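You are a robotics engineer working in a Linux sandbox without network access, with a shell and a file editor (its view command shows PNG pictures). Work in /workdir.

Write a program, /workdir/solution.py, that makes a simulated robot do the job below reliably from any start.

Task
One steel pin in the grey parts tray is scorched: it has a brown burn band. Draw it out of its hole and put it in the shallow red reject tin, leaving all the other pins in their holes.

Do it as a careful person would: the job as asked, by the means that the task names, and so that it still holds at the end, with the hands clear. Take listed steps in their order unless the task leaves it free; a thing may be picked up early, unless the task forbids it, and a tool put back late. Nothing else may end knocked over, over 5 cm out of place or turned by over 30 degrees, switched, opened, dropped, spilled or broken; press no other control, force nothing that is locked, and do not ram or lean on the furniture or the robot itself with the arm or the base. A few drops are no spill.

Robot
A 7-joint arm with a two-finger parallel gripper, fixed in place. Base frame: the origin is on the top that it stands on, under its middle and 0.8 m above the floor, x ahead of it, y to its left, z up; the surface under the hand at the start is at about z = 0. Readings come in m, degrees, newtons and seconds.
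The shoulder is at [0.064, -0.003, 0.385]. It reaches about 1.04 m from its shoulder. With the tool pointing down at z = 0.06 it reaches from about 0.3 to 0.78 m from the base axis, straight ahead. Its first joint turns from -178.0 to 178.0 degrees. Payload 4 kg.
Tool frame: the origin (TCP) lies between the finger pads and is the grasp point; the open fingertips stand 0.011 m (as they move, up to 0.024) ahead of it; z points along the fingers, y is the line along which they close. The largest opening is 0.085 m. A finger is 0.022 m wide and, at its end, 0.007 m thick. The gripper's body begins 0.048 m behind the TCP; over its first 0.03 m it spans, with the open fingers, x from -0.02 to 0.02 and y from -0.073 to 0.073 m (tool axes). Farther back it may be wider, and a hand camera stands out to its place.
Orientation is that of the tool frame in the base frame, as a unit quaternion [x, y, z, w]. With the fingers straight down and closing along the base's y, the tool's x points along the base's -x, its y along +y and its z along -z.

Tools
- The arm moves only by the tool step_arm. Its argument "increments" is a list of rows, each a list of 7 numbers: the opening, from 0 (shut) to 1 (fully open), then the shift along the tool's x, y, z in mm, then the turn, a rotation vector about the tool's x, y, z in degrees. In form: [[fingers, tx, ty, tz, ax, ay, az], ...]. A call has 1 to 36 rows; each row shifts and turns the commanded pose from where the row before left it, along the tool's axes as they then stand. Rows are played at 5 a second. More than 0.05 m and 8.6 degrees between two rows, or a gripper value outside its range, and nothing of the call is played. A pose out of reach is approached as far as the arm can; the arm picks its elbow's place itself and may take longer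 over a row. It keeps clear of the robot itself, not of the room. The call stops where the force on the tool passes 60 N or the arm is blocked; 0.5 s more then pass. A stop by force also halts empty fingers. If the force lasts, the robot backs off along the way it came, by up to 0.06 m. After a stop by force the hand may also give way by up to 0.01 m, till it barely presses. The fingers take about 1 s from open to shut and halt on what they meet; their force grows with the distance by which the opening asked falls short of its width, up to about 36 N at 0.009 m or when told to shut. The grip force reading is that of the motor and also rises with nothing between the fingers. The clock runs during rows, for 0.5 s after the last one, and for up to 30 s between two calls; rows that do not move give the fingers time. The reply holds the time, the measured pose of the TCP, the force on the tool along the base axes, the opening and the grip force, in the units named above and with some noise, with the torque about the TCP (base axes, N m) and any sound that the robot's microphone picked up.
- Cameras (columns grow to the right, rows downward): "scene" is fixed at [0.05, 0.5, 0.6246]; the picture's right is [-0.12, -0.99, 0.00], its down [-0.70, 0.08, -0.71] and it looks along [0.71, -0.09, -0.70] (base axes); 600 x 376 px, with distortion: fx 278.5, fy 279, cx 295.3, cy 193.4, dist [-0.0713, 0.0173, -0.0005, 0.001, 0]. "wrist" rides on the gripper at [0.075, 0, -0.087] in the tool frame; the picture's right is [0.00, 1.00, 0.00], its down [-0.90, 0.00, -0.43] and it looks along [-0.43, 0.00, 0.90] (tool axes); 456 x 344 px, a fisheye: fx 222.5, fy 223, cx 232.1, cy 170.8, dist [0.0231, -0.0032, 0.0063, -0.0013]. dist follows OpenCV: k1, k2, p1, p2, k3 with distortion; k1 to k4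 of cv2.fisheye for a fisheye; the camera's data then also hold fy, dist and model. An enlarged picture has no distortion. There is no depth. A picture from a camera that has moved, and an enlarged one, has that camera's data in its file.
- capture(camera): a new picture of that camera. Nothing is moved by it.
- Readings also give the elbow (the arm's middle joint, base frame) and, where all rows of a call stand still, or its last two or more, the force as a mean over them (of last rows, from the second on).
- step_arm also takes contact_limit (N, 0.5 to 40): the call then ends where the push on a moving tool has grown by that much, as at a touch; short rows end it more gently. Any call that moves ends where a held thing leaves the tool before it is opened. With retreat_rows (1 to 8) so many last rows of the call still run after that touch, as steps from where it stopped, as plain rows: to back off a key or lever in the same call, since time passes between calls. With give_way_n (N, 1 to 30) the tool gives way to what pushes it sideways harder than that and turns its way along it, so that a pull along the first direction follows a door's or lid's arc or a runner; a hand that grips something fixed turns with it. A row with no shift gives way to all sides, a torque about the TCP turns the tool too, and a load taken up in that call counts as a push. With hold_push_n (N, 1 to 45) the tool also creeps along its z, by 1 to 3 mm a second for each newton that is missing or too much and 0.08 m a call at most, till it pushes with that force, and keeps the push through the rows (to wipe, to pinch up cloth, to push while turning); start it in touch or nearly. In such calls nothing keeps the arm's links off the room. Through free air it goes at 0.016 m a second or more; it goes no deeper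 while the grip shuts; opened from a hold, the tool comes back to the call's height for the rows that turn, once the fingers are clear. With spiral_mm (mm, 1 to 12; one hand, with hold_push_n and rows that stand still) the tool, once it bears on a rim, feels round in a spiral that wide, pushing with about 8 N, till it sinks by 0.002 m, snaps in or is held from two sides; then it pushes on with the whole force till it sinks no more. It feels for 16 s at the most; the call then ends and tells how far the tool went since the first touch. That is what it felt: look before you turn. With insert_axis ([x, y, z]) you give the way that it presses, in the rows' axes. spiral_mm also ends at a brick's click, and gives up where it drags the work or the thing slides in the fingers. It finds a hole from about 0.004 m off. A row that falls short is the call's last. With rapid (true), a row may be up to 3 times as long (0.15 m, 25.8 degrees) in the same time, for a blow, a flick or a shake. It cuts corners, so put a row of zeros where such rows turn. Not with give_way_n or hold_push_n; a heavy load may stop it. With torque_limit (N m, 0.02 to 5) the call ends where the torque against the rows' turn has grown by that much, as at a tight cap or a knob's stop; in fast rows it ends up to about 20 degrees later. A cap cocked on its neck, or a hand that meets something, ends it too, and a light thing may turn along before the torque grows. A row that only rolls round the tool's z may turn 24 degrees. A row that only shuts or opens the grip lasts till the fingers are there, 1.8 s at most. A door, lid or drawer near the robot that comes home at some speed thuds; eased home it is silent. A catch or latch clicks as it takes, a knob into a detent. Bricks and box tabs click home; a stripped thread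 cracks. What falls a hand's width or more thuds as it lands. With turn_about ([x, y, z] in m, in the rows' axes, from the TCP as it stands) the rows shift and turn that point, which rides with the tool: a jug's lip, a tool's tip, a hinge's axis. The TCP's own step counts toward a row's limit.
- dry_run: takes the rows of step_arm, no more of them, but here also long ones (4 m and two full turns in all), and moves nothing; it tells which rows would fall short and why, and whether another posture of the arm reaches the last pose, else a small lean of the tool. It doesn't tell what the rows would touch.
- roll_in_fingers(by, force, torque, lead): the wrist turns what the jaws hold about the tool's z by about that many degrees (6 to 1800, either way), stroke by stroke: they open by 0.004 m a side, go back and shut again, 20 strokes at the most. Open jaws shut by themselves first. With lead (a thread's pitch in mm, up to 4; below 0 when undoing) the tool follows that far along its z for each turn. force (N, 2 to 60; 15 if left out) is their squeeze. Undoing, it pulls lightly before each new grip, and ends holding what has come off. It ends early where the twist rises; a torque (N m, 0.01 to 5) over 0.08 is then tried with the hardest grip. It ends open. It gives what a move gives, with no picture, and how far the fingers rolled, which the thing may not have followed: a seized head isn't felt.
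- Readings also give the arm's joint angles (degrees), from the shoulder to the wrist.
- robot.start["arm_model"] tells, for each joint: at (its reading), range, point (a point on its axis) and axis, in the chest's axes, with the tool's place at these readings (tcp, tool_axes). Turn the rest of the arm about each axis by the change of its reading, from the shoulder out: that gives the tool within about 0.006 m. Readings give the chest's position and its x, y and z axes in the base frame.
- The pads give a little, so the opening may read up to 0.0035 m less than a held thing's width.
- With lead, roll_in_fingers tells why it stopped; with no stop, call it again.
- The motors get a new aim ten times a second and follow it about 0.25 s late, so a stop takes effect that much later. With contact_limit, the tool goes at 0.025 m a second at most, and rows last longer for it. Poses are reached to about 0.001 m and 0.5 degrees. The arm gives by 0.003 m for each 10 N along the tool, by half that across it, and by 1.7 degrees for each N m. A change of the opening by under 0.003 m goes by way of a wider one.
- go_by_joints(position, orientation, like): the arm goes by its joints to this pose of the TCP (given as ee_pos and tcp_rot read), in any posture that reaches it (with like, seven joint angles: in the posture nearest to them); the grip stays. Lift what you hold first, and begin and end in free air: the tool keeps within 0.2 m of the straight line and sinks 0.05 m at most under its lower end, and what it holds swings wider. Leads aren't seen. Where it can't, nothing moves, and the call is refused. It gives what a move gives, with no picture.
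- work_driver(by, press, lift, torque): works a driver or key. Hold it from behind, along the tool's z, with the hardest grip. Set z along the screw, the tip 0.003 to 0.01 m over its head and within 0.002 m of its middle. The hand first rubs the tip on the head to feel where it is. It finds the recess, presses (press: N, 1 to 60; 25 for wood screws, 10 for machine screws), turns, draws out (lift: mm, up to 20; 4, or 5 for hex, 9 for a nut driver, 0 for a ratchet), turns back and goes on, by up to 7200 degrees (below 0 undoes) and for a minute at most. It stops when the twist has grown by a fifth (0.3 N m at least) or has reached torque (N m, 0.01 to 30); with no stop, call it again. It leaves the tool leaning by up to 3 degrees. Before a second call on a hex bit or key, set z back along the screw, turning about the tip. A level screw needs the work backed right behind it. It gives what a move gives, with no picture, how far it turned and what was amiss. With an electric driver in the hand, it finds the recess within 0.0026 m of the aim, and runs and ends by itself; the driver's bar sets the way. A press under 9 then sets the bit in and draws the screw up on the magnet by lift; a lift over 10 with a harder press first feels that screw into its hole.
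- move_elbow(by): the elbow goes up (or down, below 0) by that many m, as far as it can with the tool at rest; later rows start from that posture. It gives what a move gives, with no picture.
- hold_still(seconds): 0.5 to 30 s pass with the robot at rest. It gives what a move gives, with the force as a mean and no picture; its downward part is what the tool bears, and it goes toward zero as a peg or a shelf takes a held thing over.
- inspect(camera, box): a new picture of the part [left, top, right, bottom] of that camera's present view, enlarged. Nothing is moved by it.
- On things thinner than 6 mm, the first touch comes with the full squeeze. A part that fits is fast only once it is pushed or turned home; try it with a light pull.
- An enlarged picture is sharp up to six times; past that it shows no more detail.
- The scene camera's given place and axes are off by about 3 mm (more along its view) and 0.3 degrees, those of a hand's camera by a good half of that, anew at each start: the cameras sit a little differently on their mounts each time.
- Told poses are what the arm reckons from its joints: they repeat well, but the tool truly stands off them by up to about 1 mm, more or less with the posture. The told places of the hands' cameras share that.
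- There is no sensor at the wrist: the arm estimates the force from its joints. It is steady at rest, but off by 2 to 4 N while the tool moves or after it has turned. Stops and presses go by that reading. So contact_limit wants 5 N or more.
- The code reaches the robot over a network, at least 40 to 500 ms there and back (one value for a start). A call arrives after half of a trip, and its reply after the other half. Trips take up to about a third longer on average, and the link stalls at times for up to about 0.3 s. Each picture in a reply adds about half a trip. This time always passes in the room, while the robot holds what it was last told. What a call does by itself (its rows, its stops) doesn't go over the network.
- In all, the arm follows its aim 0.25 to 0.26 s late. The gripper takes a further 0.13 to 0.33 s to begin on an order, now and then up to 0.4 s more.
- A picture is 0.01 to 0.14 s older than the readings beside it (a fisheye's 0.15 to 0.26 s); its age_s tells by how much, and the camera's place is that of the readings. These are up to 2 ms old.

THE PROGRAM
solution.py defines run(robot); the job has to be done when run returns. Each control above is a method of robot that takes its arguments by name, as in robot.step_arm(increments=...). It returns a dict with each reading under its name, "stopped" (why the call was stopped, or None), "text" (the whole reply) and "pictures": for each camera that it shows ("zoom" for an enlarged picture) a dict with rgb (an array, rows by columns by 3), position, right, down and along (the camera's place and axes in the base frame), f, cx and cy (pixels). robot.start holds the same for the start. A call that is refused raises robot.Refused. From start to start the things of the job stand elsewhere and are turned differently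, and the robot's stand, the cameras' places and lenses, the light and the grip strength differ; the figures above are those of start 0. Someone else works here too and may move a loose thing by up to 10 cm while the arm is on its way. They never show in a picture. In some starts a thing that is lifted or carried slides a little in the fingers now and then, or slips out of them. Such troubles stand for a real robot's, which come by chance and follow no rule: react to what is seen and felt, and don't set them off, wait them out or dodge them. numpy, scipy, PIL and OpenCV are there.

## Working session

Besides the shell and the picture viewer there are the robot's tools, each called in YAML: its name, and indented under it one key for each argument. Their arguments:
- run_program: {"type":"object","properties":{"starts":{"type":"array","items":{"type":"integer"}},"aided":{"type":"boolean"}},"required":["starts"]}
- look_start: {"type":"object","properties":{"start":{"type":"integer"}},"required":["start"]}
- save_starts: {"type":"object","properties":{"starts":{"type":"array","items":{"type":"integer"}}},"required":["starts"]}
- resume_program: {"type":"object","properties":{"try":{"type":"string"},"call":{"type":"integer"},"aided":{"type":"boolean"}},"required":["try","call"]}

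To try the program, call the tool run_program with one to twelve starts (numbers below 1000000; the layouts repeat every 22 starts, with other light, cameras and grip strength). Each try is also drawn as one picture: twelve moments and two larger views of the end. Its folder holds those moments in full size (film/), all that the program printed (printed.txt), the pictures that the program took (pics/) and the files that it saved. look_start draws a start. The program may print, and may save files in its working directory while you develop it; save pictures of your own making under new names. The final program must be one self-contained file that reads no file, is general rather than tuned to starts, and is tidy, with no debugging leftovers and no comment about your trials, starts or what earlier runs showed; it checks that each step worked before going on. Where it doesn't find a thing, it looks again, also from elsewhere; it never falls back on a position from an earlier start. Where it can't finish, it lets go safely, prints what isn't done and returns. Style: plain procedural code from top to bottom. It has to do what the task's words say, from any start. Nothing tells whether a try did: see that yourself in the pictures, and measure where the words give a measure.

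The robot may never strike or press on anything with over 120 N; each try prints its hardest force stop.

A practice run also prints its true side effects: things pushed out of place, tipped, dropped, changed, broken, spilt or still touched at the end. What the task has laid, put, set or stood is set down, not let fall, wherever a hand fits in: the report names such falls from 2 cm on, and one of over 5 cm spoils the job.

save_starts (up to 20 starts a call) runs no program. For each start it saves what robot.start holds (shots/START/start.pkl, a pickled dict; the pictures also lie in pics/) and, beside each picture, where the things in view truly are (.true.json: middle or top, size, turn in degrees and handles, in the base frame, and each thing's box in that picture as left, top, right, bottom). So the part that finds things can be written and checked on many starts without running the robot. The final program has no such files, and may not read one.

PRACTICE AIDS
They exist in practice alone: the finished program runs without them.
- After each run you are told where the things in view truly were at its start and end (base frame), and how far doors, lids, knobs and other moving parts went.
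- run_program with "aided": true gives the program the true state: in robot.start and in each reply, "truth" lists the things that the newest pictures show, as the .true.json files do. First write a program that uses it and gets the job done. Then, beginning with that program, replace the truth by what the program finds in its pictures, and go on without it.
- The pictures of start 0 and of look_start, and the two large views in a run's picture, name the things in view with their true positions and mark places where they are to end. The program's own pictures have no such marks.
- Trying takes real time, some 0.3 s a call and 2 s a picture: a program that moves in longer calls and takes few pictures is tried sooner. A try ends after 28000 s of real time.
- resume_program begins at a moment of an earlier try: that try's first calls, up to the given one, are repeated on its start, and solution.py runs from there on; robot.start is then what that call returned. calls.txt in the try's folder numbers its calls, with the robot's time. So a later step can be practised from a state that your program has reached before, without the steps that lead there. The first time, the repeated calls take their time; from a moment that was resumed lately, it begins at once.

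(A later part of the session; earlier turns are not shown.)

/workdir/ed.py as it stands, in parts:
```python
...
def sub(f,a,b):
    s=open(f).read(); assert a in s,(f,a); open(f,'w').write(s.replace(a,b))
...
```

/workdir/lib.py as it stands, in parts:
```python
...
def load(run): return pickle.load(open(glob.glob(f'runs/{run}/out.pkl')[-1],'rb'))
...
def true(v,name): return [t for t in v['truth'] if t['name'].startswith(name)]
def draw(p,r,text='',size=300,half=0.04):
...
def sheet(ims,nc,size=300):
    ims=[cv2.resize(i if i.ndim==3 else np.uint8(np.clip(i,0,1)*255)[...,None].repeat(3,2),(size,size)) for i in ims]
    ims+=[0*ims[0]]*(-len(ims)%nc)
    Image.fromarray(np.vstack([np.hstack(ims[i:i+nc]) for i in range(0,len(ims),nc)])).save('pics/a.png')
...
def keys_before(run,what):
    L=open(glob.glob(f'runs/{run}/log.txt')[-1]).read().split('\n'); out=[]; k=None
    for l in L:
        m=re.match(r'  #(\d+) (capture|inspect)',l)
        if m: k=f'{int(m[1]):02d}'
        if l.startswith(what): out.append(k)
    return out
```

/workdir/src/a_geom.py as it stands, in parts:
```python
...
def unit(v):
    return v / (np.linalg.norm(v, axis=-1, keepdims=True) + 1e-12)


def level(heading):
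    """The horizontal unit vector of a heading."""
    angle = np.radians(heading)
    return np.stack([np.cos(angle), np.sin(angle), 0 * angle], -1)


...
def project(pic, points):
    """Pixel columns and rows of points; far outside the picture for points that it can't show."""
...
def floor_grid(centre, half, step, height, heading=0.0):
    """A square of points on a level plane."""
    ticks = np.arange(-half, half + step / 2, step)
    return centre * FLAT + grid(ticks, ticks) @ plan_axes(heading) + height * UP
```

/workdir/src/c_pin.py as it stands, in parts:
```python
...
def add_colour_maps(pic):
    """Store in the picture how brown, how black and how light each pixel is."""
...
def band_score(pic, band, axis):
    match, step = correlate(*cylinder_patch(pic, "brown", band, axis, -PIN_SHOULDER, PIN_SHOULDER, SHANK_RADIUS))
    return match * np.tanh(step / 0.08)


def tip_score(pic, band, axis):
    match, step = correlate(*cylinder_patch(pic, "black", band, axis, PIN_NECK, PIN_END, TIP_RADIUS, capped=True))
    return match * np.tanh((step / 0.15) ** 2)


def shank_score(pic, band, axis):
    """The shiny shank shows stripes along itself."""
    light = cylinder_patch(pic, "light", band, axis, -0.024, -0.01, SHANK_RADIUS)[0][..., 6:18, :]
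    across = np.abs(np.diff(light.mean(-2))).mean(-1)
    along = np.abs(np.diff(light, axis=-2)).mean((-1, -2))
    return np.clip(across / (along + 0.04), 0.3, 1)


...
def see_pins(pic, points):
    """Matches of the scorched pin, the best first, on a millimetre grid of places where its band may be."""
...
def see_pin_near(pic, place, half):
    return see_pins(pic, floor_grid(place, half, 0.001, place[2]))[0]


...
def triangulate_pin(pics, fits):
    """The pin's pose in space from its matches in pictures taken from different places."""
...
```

```bash
cd /workdir && cat src/g_run.py dev.py lib.py lg.sh ed.py tp.py hook_stir.py
```

```text
# ---------------------------------------------------------------- the steps of the job

def survey(job):
    """Find the tray and the tin roughly; turn the hand and look again until both are seen."""
    pics = job["robot"].start["pictures"].values()
    for roll in (None, 130, 45, -45, -130):
        if roll is not None:
            place = pose(job)[0] if job["tin"] is None else 0.8 * job["tin"]["centre"] + 0.3 * UP
            move(job, place, hand_axes(bearing(place - SHOULDER) + roll - 180, -UP))
            pics = [take_picture(job, camera) for camera in ("scene", "wrist")]
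        tray = max((see_tray(pic) for pic in pics), key=lambda fit: fit["score"])
        if tray["score"] > 0.18:
            job["tray"] = tray
        for pic in pics:
            tin = see_tin(pic, 0 * UP, 1.0, 0.002)
            if tin and tin["misfit"] < 0.01:
                job["tin"] = tin
        if job["tray"] and job["tin"]:
            return
    raise RuntimeError("the reject tin wasn't found" if job["tray"] else "the parts tray wasn't found")


def measure_tray(job):
    """Look at the tray from its near side until two looks agree on it."""
    for distance in (0.28, 0.30, 0.34, 0.26):
        centre, heading = job["tray"]["centre"], job["tray"]["heading"]
        aim_camera(job, centre - 0.07 * level(heading) + TRAY_TOP * UP, [downward(heading, 40)], distance)
        tray = see_tray(take_picture(job, "wrist"))
        if tray["score"] > 0.2:
            job["tray"], job["pin_near"] = tray, tray["centre"] - 0.1 * level(tray["heading"])
            if np.linalg.norm(tray["centre"] - centre) < 0.045:
                return
    raise RuntimeError("the parts tray couldn't be measured")


def measure_tin(job):
    """Look down on the tin to measure where it stands now and where its floor is free."""
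    for distance in (0.22, 0.24, 0.3, 0.36, 0.26):
        centre = job["tin"]["centre"]
        heading = bearing(centre - 0.6 * job["tray"]["centre"])
        lead = 0.07 if job["held"] else 0.025
        aim_camera(job, centre - lead * level(heading) + TIN_RIM * UP, [downward(heading, 22)], distance)
        pic = take_picture(job, "wrist")
        tin = see_tin(pic, centre, 0.3, 0.001)
        if tin and tin["misfit"] < 0.007:
            job["tin"] = dict(tin, clutter=see_clutter(pic, tin))
            if np.linalg.norm(tin["centre"] - centre) < 0.03:
                return
        else:
            fits = [fit for fit in (tin, see_tin(take_picture(job, "scene"), centre, 0.3, 0.002)) if fit]
            job["tin"] = min(fits, key=lambda fit: fit["misfit"], default=job["tin"])
    raise RuntimeError("the reject tin couldn't be measured")


def measure_pin(job, spot):
    """Confirm a likely match in two close-ups from different places. Gives the pin's pose, or None."""
    first = close_up(job, spot, 0.05)
    fit = see_pin_near(first, spot, 0.02)
    if fit["score"] < 0.35:
        return None
    sight, axes = unit(spot - first["position"]), pose(job)[1]
    aim_camera(job, spot, [sight + 0.42 * axes[:, 1], sight - 0.42 * axes[:, 1]], 0.19, axes[None])
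    second = close_up(job, spot, 0.06)
    pin = triangulate_pin([first, second], [fit, see_pin_near(second, spot, 0.04)])
    apart = angle_between(pin["band"] - first["position"], pin["band"] - second["position"])
    return pin if pin["score"] > 0.38 and apart > 8 else None


def find_pin(job):
    """Search for the scorched pin, first where it is likely to be, then round the tray and the tin."""
    tray = job["tray"]
    edge = tray["centre"] - TRAY_HALF[0] * level(tray["heading"])
    for place in (job["pin_near"], edge, job["tin"]["centre"], tray["centre"]):
        points = floor_grid(place, 0.25, 0.001, 0.015)
        points[..., 2] += cv2.blur(ground_height(job, points, 0), (25, 25))
        for turn, tilt in ((0, 45), (180, 20), (-70, 30)):
            aim_camera(job, points[250, 250], [downward(tray["heading"] + turn, tilt)], 0.26)
            for guess in see_pins(take_picture(job, "wrist"), points):
                pin = measure_pin(job, guess["spot"]) if guess["score"] > 0.25 else None
                if pin:
                    job["pin_near"] = pin["band"] * FLAT
                    return pin
    raise RuntimeError("the scorched pin wasn't found")


def lies_in_tin(job, pin):
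    shank = pin["band"] + np.outer([PIN_FOOT, PIN_SHOULDER], pin["axis"])
    return (np.abs(in_plan(job["tin"], shank)) < TIN_HALF).all() and (shank[:, 2] < TIN_RIM).all()


def stands_in_hole(job, pin):
    offset = pin["band"] - nearest_hole(job["tray"], pin["band"]) - SEATED_BAND * UP
    return np.linalg.norm(offset[:2]) < 0.015 and abs(offset[2]) < 0.009 and angle_between(pin["axis"], UP) < 15


def pick_pin(job, pin):
    """Grip the pin's shank and lift it straight up. True if the hand then holds it."""
    seated = stands_in_hole(job, pin)
    if seated:
        job["hole"], pin["axis"] = pin["band"] * FLAT, UP
        job["tray"]["centre"] = job["tray"]["centre"] + job["hole"] - nearest_hole(job["tray"], job["hole"])
    grip = plan_grip(job, pin)
    if grip is None:
        raise RuntimeError("the fingers don't fit round the scorched pin")
    tcp, axes = grip
    set_grip(job, NARROW)
    before = tcp - 0.04 * axes[:, 2]
    travel(job, before, axes)

    pic = close_up(job, pin["band"], 0.045)
    fit = see_pin_near(pic, pin["band"], 0.015)
    sight = unit(fit["band"] - pic["position"])
    shift = pic["position"] + sight * ((pin["band"] - pic["position"]) @ sight) - pin["band"]
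    if fit["score"] < 0.3 or np.linalg.norm(shift) > 0.007:
        return False
    shift = axes[:, 1] * (shift @ axes[:, 1])
    tcp, before = tcp + shift, before + shift
    creep(job, before, axes)
    if not creep(job, tcp, axes):
        touched = pose(job)[0]
        if np.linalg.norm(touched - tcp) > 0.004:
            move(job, before, axes, 0.008)
            return False
        tcp = touched + 0.002 * UP
        move(job, tcp, axes)

    set_grip(job, 0)
    if holds_shank(job):
        in_pads = np.array([1, 0, 1])
        job["held"] = (pin["band"] - tcp) @ axes * in_pads, unit(pin["axis"] @ axes * in_pads)
        if creep(job, tcp + 0.035 * UP, axes, 15) and holds_shank(job):
            if seated:
                travel(job, pose(job)[0] - 0.06 * level(job["tray"]["heading"]), axes)
            return job["held"] is not None
        if job["held"]:
            creep(job, tcp, axes, 6)
    set_grip(job, NARROW)
    move(job, pose(job)[0] - 0.04 * axes[:, 2], axes, 0.008)
    return False


def tin_in_place(job, pic):
    """Whether the red that shows round the hand still keeps within the tin's outline."""
    points = floor_grid(job["tin"]["centre"], 0.16, 0.002, TIN_RIM)
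    red = sample(pic, redness(pic), points) > 0.5
    inside = (np.abs(in_plan(job["tin"], points)) < TIN_HALF + 0.005).all(-1)
    return red[inside].mean() > 0.2 and red[~inside].sum() < 0.05 * red.sum()


def lay_pin(job):
    """Carry the pin over the tin, lower it until it touches, and let go. Ends early if it is lost."""
    for look in range(6):
        tcp, axes = plan_release(job)
        travel(job, tcp, axes)
        if not job["held"]:
            return
        pic, (here, turned), (band, axis) = take_picture(job, "wrist"), pose(job), job["held"]
        slide = see_slide(pic, here + turned @ band, turned @ axis)
        job["held"] = band + slide * axis, axis
        if not tin_in_place(job, pic):
            measure_tin(job)
        elif abs(slide) < 0.005 or look > 2:
            creep(job, tcp - 0.001 * UP, axes, 6)
            let_go(job)
        if not job["held"]:
            return
    raise RuntimeError("the reject tin doesn't stay in one place")


def let_go(job):
    tcp, axes = pose(job)
    move(job, tcp + 0.001 * UP, axes)
    set_grip(job, NARROW)
    move(job, tcp + 0.06 * UP, axes, 0.008)


def run(robot):
    job = {"robot": robot, "now": robot.start, "grip": WIDE, "mount": np.zeros(3),
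           "tray": None, "tin": None, "hole": None, "held": None, "pin_near": None}
    try:
        tcp, axes = pose(job)
        job["mount"] = see_mount_error(close_up(job, tcp, 0.055), tcp, axes, WIDE)[0] * [0, 1, 0]
        survey(job)
        measure_tray(job)
        for _ in range(8):
            set_grip(job, WIDE)
            measure_tin(job)
            pin = find_pin(job)
            if lies_in_tin(job, pin):
                print("Done: the scorched pin lies in the reject tin.")
                break
            if pick_pin(job, pin):
                lay_pin(job)
        else:
            raise RuntimeError("the scorched pin couldn't be held")
    except (RuntimeError, robot.Refused) as trouble:
        print(f"Not done: the scorched pin isn't known to be in the reject tin, as {trouble}.")
    tcp, axes = pose(job)
    move(job, tcp * FLAT + max(tcp[2], 0.16) * UP, axes)


# ---- development hooks
import pickle as _pk, time as _tm
_OUT={}
def _log(*a): print(*a,file=open('log.txt','a'))
def _fmt(v):
        if 'rgb' in v: return '<pic>'
        if 'robot' in v: return ''
        return '{'+' '.join(f'{k}={_fmt(x)}' for k,x in v.items())+'}'
    if isinstance(v,np.ndarray):
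        if v.shape==(3,3): return f'R(h{heading_of(v):.0f} lean{-np.degrees(np.arcsin(v[2,0])):.0f} bank{np.degrees(np.arcsin(v[2,1])):.0f})'
        return str(np.round(v,4).tolist()) if v.size<7 else f'<{v.shape}>'
    if isinstance(v,(list,tuple)): return '('+', '.join(_fmt(x) for x in v)+')'
    if isinstance(v,(float,np.floating)): return f'{v:.4f}'
    return str(v)
def _wrap(name,args=False):
    f=globals()[name]
    def g(*a,**k):
        if args: _log('>',name,_fmt(a))
        r=f(*a,**k)
        if r is not None or name=='plan_grip': _log('<',name,_fmt(r) if name!='see_pins' else _fmt(r[0])+str([round(x['score'],2) for x in r[1:]]))
        return r
    globals()[name]=g
for _n in 'see_tray see_tin see_pins triangulate_pin see_mount_error plan_grip plan_release tin_in_place lies_in_tin stands_in_hole see_slide'.split():
    if _n in globals(): _wrap(_n)
for _n in 'find_pin measure_tin pick_pin lay_pin'.split():
    if _n in globals(): _wrap(_n,True)
class _Proxy:
    def __init__(s,r): s.r=r; s.start=r.start; s.Refused=r.Refused; s.last=r.start; s.n=0
    def __getattr__(s,name):
        def call(**k):
            r=getattr(s.r,name)(**k); s.n+=1
            if name in('capture','inspect'):
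                key=f'{s.n:02d}'; T=r.get('truth',[])
                _OUT[key]=dict(pic=list(r['pictures'].values())[0],truth=T,r={k:v for k,v in s.last.items() if k!='pictures'})
                _log(f'  #{s.n}',name,k,[(t['name'][:3],t['centre'],t['yaw'],t['tilt']) for t in T if t['name'] in('scorched pin','reject tin')])
            else:
                s.last=r; known=('clock','ee_pos','tcp_rot','ft_force','wrist_torque','opening','gripper_force','joint','elbow','chest','stopped','mean')
                _log(f'  #{s.n} t={r["clock"]} rows={len(k.get("increments",[]))} lim={k.get("contact_limit")}',r['ee_pos'],_fmt(Rotation.from_quat(r['tcp_rot']).as_matrix()),'j',np.round(r['joint angles']).astype(int).tolist(),'F',r['ft_force'],'op',r['opening'],r['gripper_force'],'STOP '+r['stopped'] if r['stopped'] else '',[l for l in r['text'].split('\n') if not l.startswith(known)] or '')
            return r
        return call
_run=run
def run(robot):
    for c,p in robot.start['pictures'].items(): _OUT[c]=dict(pic=p,truth=robot.start.get('truth',[]),r={k:v for k,v in robot.start.items() if k!='pictures'})
    t=_tm.process_time()
    try: _run(_Proxy(robot))
    finally: _pk.dump(_OUT,open('out.pkl','wb')); _log('cpu',_tm.process_time()-t)
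import glob,time,pickle,sys,json,re
from PIL import Image
exec(''.join(open(f).read() for f in sorted(glob.glob('src/*.py'))))
def load(run): return pickle.load(open(glob.glob(f'runs/{run}/out.pkl')[-1],'rb'))
def rpose(v): return pose({'now':v['r']})
def true(v,name): return [t for t in v['truth'] if t['name'].startswith(name)]
def draw(p,r,text='',size=300,half=0.04):
    uv=project(p,r['band'][None])[0]; w=half*p['f']/np.linalg.norm(r['band']-p['position']); k=size/2/w
    M=np.array([[k,0,size/2-k*uv[0]],[0,k,size/2-k*uv[1]]])
    im=cv2.warpAffine(p['rgb'],M,(size,size),flags=cv2.INTER_CUBIC)
    s=unit(np.cross(r['axis'],r['band']-p['position']))
    pr=[(PIN_FOOT,.006),(-.0065,.006),(-.0065,-.006),(-.0065,.006),(.0065,.006),(.0115,.0025),(.0295,.0025)]
    pts=np.array([r['band']+t*r['axis']+q*s for t,q in pr]+[r['band']+t*r['axis']-q*s for t,q in pr[::-1]])
    cv2.polylines(im,[np.int32((project(p,pts)-uv)*k+size/2)],True,(0,255,0),1)
    cv2.putText(im,text,(3,14),0,0.45,(0,255,255),1)
    return im
def sheet(ims,nc,size=300):
    ims=[cv2.resize(i if i.ndim==3 else np.uint8(np.clip(i,0,1)*255)[...,None].repeat(3,2),(size,size)) for i in ims]
    ims+=[0*ims[0]]*(-len(ims)%nc)
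    Image.fromarray(np.vstack([np.hstack(ims[i:i+nc]) for i in range(0,len(ims),nc)])).save('pics/a.png')
def topview(p,pts): return np.stack([sample(p,p['rgb'][...,c],pts) for c in range(3)],-1)
def keys_before(run,what):
    L=open(glob.glob(f'runs/{run}/log.txt')[-1]).read().split('\n'); out=[]; k=None
    for l in L:
        m=re.match(r'  #(\d+) (capture|inspect)',l)
        if m: k=f'{int(m[1]):02d}'
        if l.startswith(what): out.append(k)
    return out
#!/bin/bash
# compact log: lg.sh run [from-pattern]
sed -n "/${2:-pick_pin}/,\$p" runs/$1/log.txt | sed -E "s/ j \[[^]]*\]//; s/lim=None //; s/\{'camera': //; s/, 'box[^}]*\}//; s/ \[\]$//; s/, /,/g; s/STOP stopped/STOP/; s/ bank-?0//; s/([^0-9])0\.([0-9])/\1.\2/g" | cut -c1-170
import re
def sub(f,a,b):
    s=open(f).read(); assert a in s,(f,a); open(f,'w').write(s.replace(a,b))
def subfn(f,name,new):
    s=open(f).read(); m=re.search(r'^def '+name+r'\(.*?(?=^def |\Z)',s,re.S|re.M); assert m,name
    open(f,'w').write(s[:m.start()]+(new.strip('\n')+'\n\n\n' if new else '')+s[m.end():])
from lib import *
t0=time.time(); S={}; E=[]
fs=sorted(glob.glob('runs/00[568]_*/out.pkl'))
for f in fs:
    o=pickle.load(open(f,'rb')); F={}
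    for k,v in o.items():
        if k in('at','lift','back','tin','tin2','down','losts') or k.startswith(('held','lost')): continue
        if len(sys.argv)>1 and not k.startswith(sys.argv[1]): continue
        T=true(v,'scor')
        if not T: continue
        P=np.array(T[0]['centre']); p=add_colour_maps(v['pic'])
        z=0.055 if P[2]>0.04 else 0.015; pts=floor_grid(P,0.2,0.001,z)
        r=see_pins(p,pts)[0]; F[k]=(p,r,P,T[0]['tilt'])
        e=np.linalg.norm(np.cross(unit(r['band']-p['position']),P-p['position']))
        uv=project(p,P[None])[0]; q=dict(p); q['brown']=p['brown'].copy(); rad=int(0.013*p['f']/np.linalg.norm(P-p['position'])*1.3)
        cv2.circle(q['brown'],(int(uv[0]),int(uv[1])),rad,float(np.median(p['brown'])),-1)
        S.setdefault(k.rstrip('0123')+('k' if k[-1].isdigit() else ''),[]).append((round(r['score']*100)*(1 if e<0.009 else -1),round(see_pins(q,pts)[0]['score']*100)))
    for a,b in[('overz','near')]+[(f'farz{i}',f'midz{i}') for i in range(4)]:
        if a in F and b in F:
            r=triangulate_pin([F[a][0],F[b][0]],[F[a][1],F[b][1]]); h=1 if F[a][2][1]>0 else -89
            e=r['band']-0.003*r['axis']-F[a][2]
            E.append(f"[{r['score']*100:.0f} {e@level(h)*1e3:.0f} {e@level(h+90)*1e3:.0f} {e[2]*1e3:.0f} t{np.degrees(np.arccos(r['axis'][2])):.0f}/{F[a][3]}]")
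for k,v in S.items(): print(k,[a for a,b in v],'clutter',sorted(b for a,b in v)[-3:])
print(' '.join(E),time.time()-t0)
_run2=run
def run(robot):
    job = {"robot": robot, "now": robot.start, "grip": WIDE, "mount": np.zeros(3),"tray": None, "tin": None, "hole": None, "held": None, "pin_near": None}
    S=[t for t in robot.start['truth'] if 'stub' in t['name']]; tin=[t for t in robot.start['truth'] if 'tin' in t['name']][0]
    s=min(S,key=lambda t:np.linalg.norm(np.subtract(t['centre'],tin['centre']))); c=np.array(s['centre'])*FLAT
    h=s['yaw']+90
    if abs(wrap(h+180-bearing(c)))>90: h+=180
    R=hand_axes(h,-UP); set_grip(job,0.022); move(job,c+0.1*UP,R); creep(job,c+0.03*UP,R); set_grip(job,0); move(job,c+0.031*UP,hand_axes(h+60,-UP)); set_grip(job,0.018); move(job,c+0.15*UP,hand_axes(h+60,-UP))
```

```bash
cd /workdir && nproc && free -g && ls runs | tr '\n' ' ' && du -sh runs && df -h . | tail -1
```

```text
2
               total        used        free      shared  buff/cache   available
Mem:               3           0           3           0           0           3
Swap:              0           0           0
003_start0 003_start5 004_start0 004_start3 004_start5 004_start8 005_start14 005_start19 005_start20 005_start3 005_start5 005_start7 006_start13 006_start15 006_start16 006_start20 006_start21 006_start6 007_start13 007_start6 008_start1 008_start10 008_start12 008_start17 008_start18 008_start2 008_start4 008_start9 009_start100 009_start111 009_start122 010_start0 011_start200 011_start203 011_start206 011_start209 011_start212 012_start301 012_start302 012_start303 012_start304 012_start305 012_start306 012_start307 012_start308 012_start309 012_start311 718M	runs
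/dev/vda        252G  2.1G   80G   3% /
```

View /workdir/start0/pics/000_scene.png

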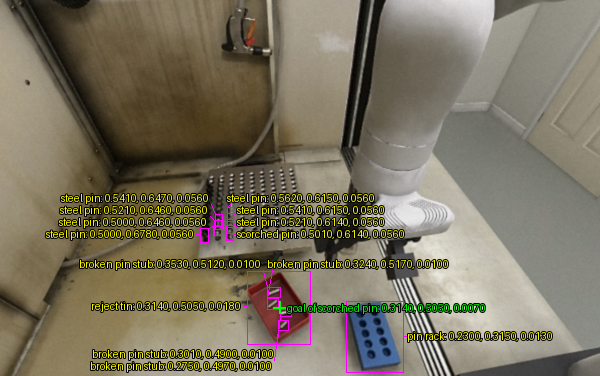

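```bash
cd /workdir && python - <<'E'
from ed import *
sub('src/c_pin.py',"np.clip(across / (along + 0.04), 0.3, 1)","np.clip(2 * across / (along + 0.04), 0.4, 1)")
E
cat > tp.py <<'E'
import os; os.environ['OMP_NUM_THREADS']='1'; os.environ['OPENBLAS_NUM_THREADS']='1'
from lib import *
cv2.setNumThreads(0)
from multiprocessing import Pool
t0=time.time()
fs=sorted(glob.glob('runs/00[568]_*/out.pkl'))
def work(f):
    S=[]; E=[]
    o=pickle.load(open(f,'rb')); F={}
    for k,v in o.items():
        if k in('at','lift','back','tin','tin2','down','losts') or k.startswith(('held','lost')): continue
        if len(sys.argv)>1 and not k.startswith(sys.argv[1]): continue
        T=true(v,'scor')
        if not T: continue
        P=np.array(T[0]['centre']); p=add_colour_maps(v['pic'])
        z=0.055 if P[2]>0.04 else 0.015; pts=floor_grid(P,0.2,0.001,z)
        r=see_pins(p,pts)[0]; F[k]=(p,r,P,T[0]['tilt'])
        e=np.linalg.norm(np.cross(unit(r['band']-p['position']),P-p['position']))
        uv=project(p,P[None])[0]; q=dict(p); q['brown']=p['brown'].copy(); rad=int(0.013*p['f']/np.linalg.norm(P-p['position'])*1.3)
        cv2.circle(q['brown'],(int(uv[0]),int(uv[1])),rad,float(np.median(p['brown'])),-1)
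        S.append((k.rstrip('0123')+('k' if k[-1].isdigit() else ''),round(r['score']*100)*(1 if e<0.009 else -1),round(see_pins(q,pts)[0]['score']*100)))
    for a,b in[('overz','near')]+[(f'farz{i}',f'midz{i}') for i in range(4)]:
        if a in F and b in F:
            r=triangulate_pin([F[a][0],F[b][0]],[F[a][1],F[b][1]]); h=1 if F[a][2][1]>0 else -89
            e=r['band']-0.003*r['axis']-F[a][2]
            E.append(f"[{r['score']*100:.0f} {e@level(h)*1e3:.0f} {e@level(h+90)*1e3:.0f} {e[2]*1e3:.0f} t{np.degrees(np.arccos(r['axis'][2])):.0f}/{F[a][3]}]")
    return S,E
S={};E=[]
with Pool(2) as pool:
    for s,e in pool.map(work,fs,1):
        E+=e
        for k,a,b in s: S.setdefault(k,[]).append((a,b))
for k,v in S.items(): print(k,[a for a,b in v],'clutter',sorted(b for a,b in v)[-3:])
print(' '.join(E),time.time()-t0)
E
timeout 570 python tp.py
```

```text
over [60, 53, 61, 50, 47, 53, 47, 51, 46, 61, 49, 54, 65, 48, 49, 48, 46, 48, 62, 57] clutter [20, 22, 22]
overz [54, 58, 67, 68, 59, 61, 60, 58, 70, 53, 57, 59, 70, 58, 61, 58, 61, 59, 58, 57] clutter [22, 22, 22]
near [69, 75, 67, 69, 72, 76, 71, 71, 73, 67, 73, 71, 72, 75, 74, 74, 72, 73, 73, 73] clutter [19, 20, 20]
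pre [71, 76, 68, 70, 73, 78, 73, 74, 74, 68, 75, 72, 74, 77, 76, 74, 75, 75, 74, 73] clutter [16, 17, 20]
end [56, 72, 63, 71, 75, 68, 67, 69, 74, 75, 62] clutter [26, 28, 34]
endz [59, 71, 71, 63, 77, 59, 66, 71, 80, 76, 68] clutter [23, 23, 29]
extra [39] clutter [10]
fark [65, 56, 39, 58, 58, 72, 48, 65, 66, 67, 29, 43, 61, 74] clutter [23, 25, 37]
farzk [76, 78, 61, 81, 78, 87, 79, 85, 82, 83, 22, 62, 74, 87] clutter [14, 15, 22]
midk [74, 46, 40, 70, 51, 80, 66, 76, 76, -19, -12, 50, 57, 81] clutter [18, 19, 25]
midzk [79, 52, 44, 81, 54, 88, 78, 84, 84, 85, -9, 62, 65, 88] clutter [11, 12, 14]
prek [68, 79, 85, 71, 76, 83, 66, 85, 83, 62, 54, 71, 77, 82] clutter [17, 27, 47]
[60 4 1 1 t3/0] [63 -1 2 2 t1/0] [60 2 1 -1 t2/0] [62 3 1 -3 t2/0] [66 4 -0 -3 t3/0] [67 0 1 0 t2/0] [66 1 -0 -4 t2/0] [60 -2 1 -3 t1/0] [66 5 -3 -4 t2/0] [59 2 1 0 t3/0] [64 0 -1 -2 t0/0] [64 -0 -1 0 t2/0] [65 1 -1 -1 t1/0] [75 1 0 -2 t88/90] [65 1 0 -0 t2/0] [60 1 0 0 t2/0] [48 2 -0 1 t1/0] [67 3 -1 -4 t1/0] [75 -2 -2 3 t92/90] [66 -0 2 -1 t2/0] [64 -1 1 -0 t1/0] [84 -2 1 1 t91/90] [64 -1 -1 1 t3/0] [77 0 0 -1 t91/90] [83 2 -1 -4 t90/90] [80 -1 -0 2 t91/90] [83 -0 -0 -2 t91/90] [64 -0 -1 1 t2/0] [0 30 11 -66 t155/90] [61 0 -0 -0 t2/0] [61 2 0 -4 t47/47] [64 0 -2 -0 t1/0] [63 1 -2 -1 t1/0] [86 -0 -2 3 t93/90] 221.42278575897217
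```

```bash
cd /workdir && cat > t1.py <<'E'
from lib import *
ims=[]
for f in sorted(glob.glob('runs/00[68]_*/out.pkl')):
    o=pickle.load(open(f,'rb'))
    for k,v in o.items():
        if k[:-1]=='farz' and true(v,'scor'): print(f,k,true(v,'scor')[0]['centre'],true(v,'scor')[0]['tilt'])
E
python t1.py
```

```text
runs/008_start1/out.pkl farz0 [0.646, -0.456, 0.006] 90
runs/008_start10/out.pkl farz0 [0.472, 0.615, 0.073] 0
runs/008_start10/out.pkl farz1 [0.285, 0.604, 0.033] 0
runs/008_start12/out.pkl farz0 [0.649, -0.483, 0.006] 90
runs/008_start17/out.pkl farz0 [0.467, 0.614, 0.073] 0
runs/008_start17/out.pkl farz1 [0.296, 0.522, 0.006] 90
runs/008_start18/out.pkl farz0 [0.412, 0.638, 0.006] 90
runs/008_start18/out.pkl farz1 [0.136, 0.608, 0.006] 90
runs/008_start18/out.pkl farz2 [0.187, 0.559, 0.006] 90
runs/008_start18/out.pkl farz3 [0.492, 0.477, 0.046] 90
runs/008_start2/out.pkl farz0 [0.36, 0.581, 0.006] 90
runs/008_start4/out.pkl farz0 [0.369, 0.616, 0.026] 47
runs/008_start9/out.pkl farz0 [0.423, 0.613, 0.073] 0
runs/008_start9/out.pkl farz1 [0.2, 0.469, 0.006] 90
```

```bash
cd /workdir && cat > t1.py <<'E'
from lib import *
ims=[]
for run,ks in (('008_start2',['far0','farz0','mid0','midz0','pre0']),('008_start18',['far3','farz3','mid3','midz3','pre3'])):
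    o=load(run)
    for k in ks:
        v=o[k]; T=true(v,'scor'); P=np.array(T[0]['centre']); p=add_colour_maps(v['pic'])
        z=0.055 if P[2]>0.04 else 0.015; pts=floor_grid(P,0.2,0.001,z)
        r=see_pins(p,pts)[0]; r2=see_pin_near(p,P,0.015)
        ims.append(draw(p,r2,f"{k} {r['score']:.2f} {r2['score']:.2f} b{band_score(p,r2['band'],r2['axis']):.2f} t{tip_score(p,r2['band'],r2['axis']):.2f}",half=0.05))
sheet(ims,5)
E
python t1.py
```

```text
(no output)
```

View /workdir/pics/a.png

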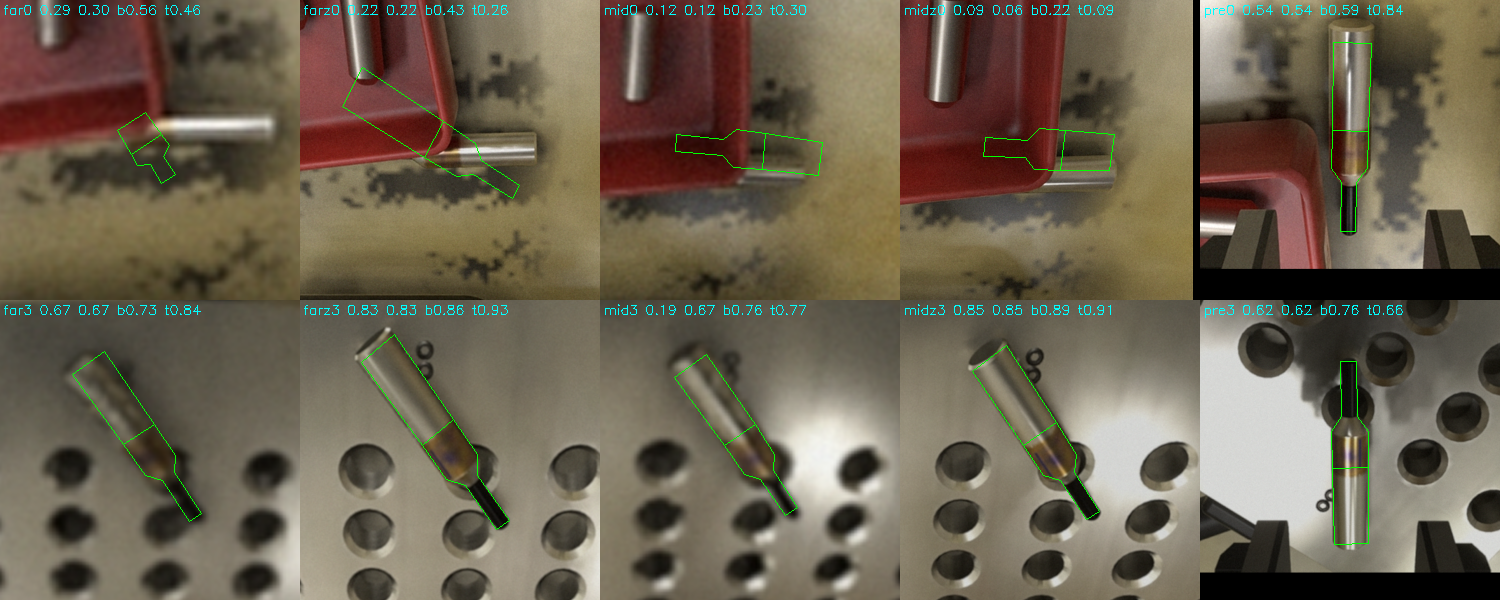

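```bash
cd /workdir && cat > t1.py <<'E'
from lib import *
ims=[]
for run in ('012_start301','012_start304','012_start308'):
    o=load(run); k=keys_before(run,'< see_tray')[-1]; ims.append(o[k]['pic']['rgb'])
Image.fromarray(np.hstack(ims)).save('pics/a.png')
E
python t1.py; ./lg.sh 012_start301 mount | cut -c1-150
```

```text
< see_mount_error ([-.0012,.0006,.0001],.4119)
< see_tray {score=.4450 centre=[.588,-.66,.0] heading=-89.5000}
< see_tray {score=.1378 centre=[.546,-.56,.0] heading=-89.0000}
< see_tin {centre=[.686,-.3081,.0] heading=34.2869 misfit=.0012}
< see_tin {centre=[.6548,-.3246,.0] heading=124.9920 misfit=.0408}
  #2 t=10.3 rows=19 [.5864,-.5167,.2149] R(h-89 lean26) F [-2.9,3.2,.1] op .0851 .2  
  #3 t=11.1 rows=1 [.5861,-.5162,.2097] R(h-89 lean26) F [-2.5,1.7,.5] op .0851 .1  
  #4 capture 'wrist'}
< see_tray {score=.3769 centre=[.55,-.658,.0] heading=-89.5000}
> measure_tin ()
  #5 t=18.2 rows=17 [.5724,-.3313,.1309] R(h-170 lean-35) F [-2.5,.0,-2.7] op .0851 .0  
  #6 t=19.1 rows=1 [.5711,-.3304,.126] R(h-170 lean-35) F [-2.5,1.1,-.8] op .0851 .1  
  #7 capture 'wrist'}
< see_tin {centre=[.6811,-.3119,.0] heading=34.0772 misfit=.0014}
> find_pin ()
  #8 t=20.2 rows=1 [.5712,-.3306,.1302] R(h-170 lean-35) F [-2.4,1.0,-3.0] op .0851 .0  
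  #9 t=24.4 rows=18 [.5493,-.4746,.1987] R(h-89 lean35) F [-2.2,2.4,1.0] op .0851 .2  
  #10 capture 'wrist'}
< see_pins {band=[.6187,-.5631,.043] axis=[.0169,-.0098,.9998] score=.6189 spot=[.6131,-.546,.055]}[.11,.08]
  #11 inspect 'wrist'
< see_pins {band=[.6208,-.5651,.041] axis=[.079,-.1706,.9822] score=.7937 spot=[.6151,-.547,.055]}[.11,.07]
  #12 t=27.9 rows=5 [.6388,-.5058,.1502] R(h-89 lean35) F [-3.0,2.3,.6] op .0851 .1  
  #13 t=28.8 rows=1 [.6386,-.5062,.1383] R(h-89 lean35) F [-2.5,2.6,.3] op .0851 .0  
  #14 inspect 'wrist'
< see_pins {band=[.6119,-.5729,.0382] axis=[-.0674,-.303,.9506] score=.7156 spot=[.6151,-.549,.055]}[.12,.1]
< triangulate_pin {band=[.615,-.5494,.0572] axis=[.0252,.0184,.9995] score=.7012}
< find_pin {band=[.615,-.5494,.0572] axis=[.0252,.0184,.9995] score=.7012}
< lies_in_tin False
> pick_pin (,{band=[.615,-.5494,.0572] axis=[.0252,.0184,.9995] score=.7012})
< stands_in_hole True
< plan_grip ([.6149,-.5391,.068],R(h-90 lean35))
  #15 t=33.4 rows=3 [.6386,-.5062,.1383] R(h-89 lean35) F [-2.4,2.7,.5] op .0207 .1  
  #16 t=34.6 rows=2 [.615,-.5165,.1196] R(h-89 lean35) F [-2.0,1.4,.9] op .0205 .0  
  #17 t=35.6 rows=2 [.6147,-.5154,.1003] R(h-90 lean35) F [-2.6,3.2,1.3] op .0205 .1  
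  #18 inspect 'wrist'
< see_pins {band=[.6153,-.5646,.0484] axis=[.0034,-.1948,.9808] score=.7376 spot=[.616,-.5494,.0572]}[]
  #19 t=36.8 rows=1 lim=8 [.615,-.5169,.1013] R(h-89 lean35) F [.0,-.5,.2] op .0205 .1  
  #20 t=39.6 rows=11 lim=8 [.6146,-.5384,.0675] R(h-89 lean34) F [.0,.4,.9] op .0205 .0  
  #21 t=41.5 rows=3 [.615,-.5388,.0678] R(h-89 lean35) F [.4,.6,-.1] op .0115 32.7  
  #22 t=43.9 rows=9 lim=15 [.6153,-.5389,.1035] R(h-89 lean35) F [.5,-1.0,-1.9] op .0115 32.9  
  #23 t=45.5 rows=5 [.6144,-.4789,.1042] R(h-90 lean35) F [.2,.1,-1.3] op .0115 33.0  
< pick_pin True
> lay_pin ()
< plan_release ([.6786,-.321,.0342],R(h-129 lean-35))
  #24 t=50.0 rows=15 [.6789,-.321,.0793] R(h-129 lean-35) F [-.8,-1.8,-3.5] op .0115 32.8  
  #25 t=50.9 rows=1 [.6781,-.321,.0767] R(h-130 lean-35) F [-.2,-1.8,-3.7] op .0115 33.2  
  #26 capture 'wrist'}
< see_slide -.0010
< tin_in_place True
  #27 t=53.9 rows=11 lim=6 [.6802,-.3201,.042] R(h-130 lean-35) F [-.9,-1.4,.6] op .0115 33.0 STOP in row 11: the force on the tool changed by as much
  #28 t=54.8 rows=1 [.6789,-.3205,.043] R(h-130 lean-35) F [-.1,-1.6,-.3] op .0115 32.9  
  #29 t=56.4 rows=3 [.6792,-.3206,.0439] R(h-130 lean-35) F [-.4,-1.7,.1] op .0207 .6  
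  #30 t=58.7 rows=8 [.6801,-.3192,.1018] R(h-129 lean-35) F [-1.1,.4,-.5] op .0207 .0  
  #31 t=61.0 rows=3 [.68,-.3197,.1016] R(h-129 lean-35) F [-.9,.1,-.2] op .0851 .0  
> measure_tin ()
  #32 t=61.8 rows=1 [.6799,-.3197,.1041] R(h-129 lean-35) F [.4,-.1,-.5] op .0851 .0  
  #33 t=64.2 rows=9 [.566,-.3341,.125] R(h-170 lean-35) F [-.6,-.9,-.9] op .0851 .0  
  #34 capture 'wrist'}
< see_tin {centre=[.6817,-.3121,.0] heading=34.6952 misfit=.0011}
> find_pin ()
  #35 t=65.5 rows=1 [.5655,-.3347,.1292] R(h-170 lean-35) F [-.4,-.4,-1.3] op .0851 .0  
  #36 t=69.8 rows=15 [.6808,-.3106,.1849] R(h-100 lean9) F [-.6,1.2,.8] op .0851 .1  
  #37 capture 'wrist'}
< see_pins {band=[.6851,-.3279,-.0083] axis=[-.8637,-.4336,.2568] score=.3667 spot=[.6879,-.3195,.018]}[.26,.1]
  #38 inspect 'wrist'
< see_pins {band=[.6863,-.3232,.0065] axis=[-.8565,-.4497,.2533] score=.5593 spot=[.6879,-.3205,.018]}[.24,.02]
  #39 t=73.7 rows=4 [.6359,-.3111,.1244] R(h-100 lean9) F [.4,1.3,2.2] op .0851 .0  
  #40 t=74.7 rows=2 [.6369,-.3132,.1048] R(h-100 lean9) F [1.5,2.5,3.5] op .0851 .0  
  #41 inspect 'wrist'
< see_pins {band=[.6879,-.3228,.0102] axis=[-.8684,-.4437,.2215] score=.5753 spot=[.6879,-.3185,.018]}[.11,.04]
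< triangulate_pin {band=[.6868,-.3217,.0127] axis=[-.866,-.392,.3105] score=.5385}
< find_pin {band=[.6868,-.3217,.0127] axis=[-.866,-.392,.3105] score=.5385}
< lies_in_tin True
  #42 t=77.1 rows=4 [.6366,-.313,.1608] R(h-100 lean9) F [.5,.8,.7] op .0851 .1  
cpu 15.809228899
```

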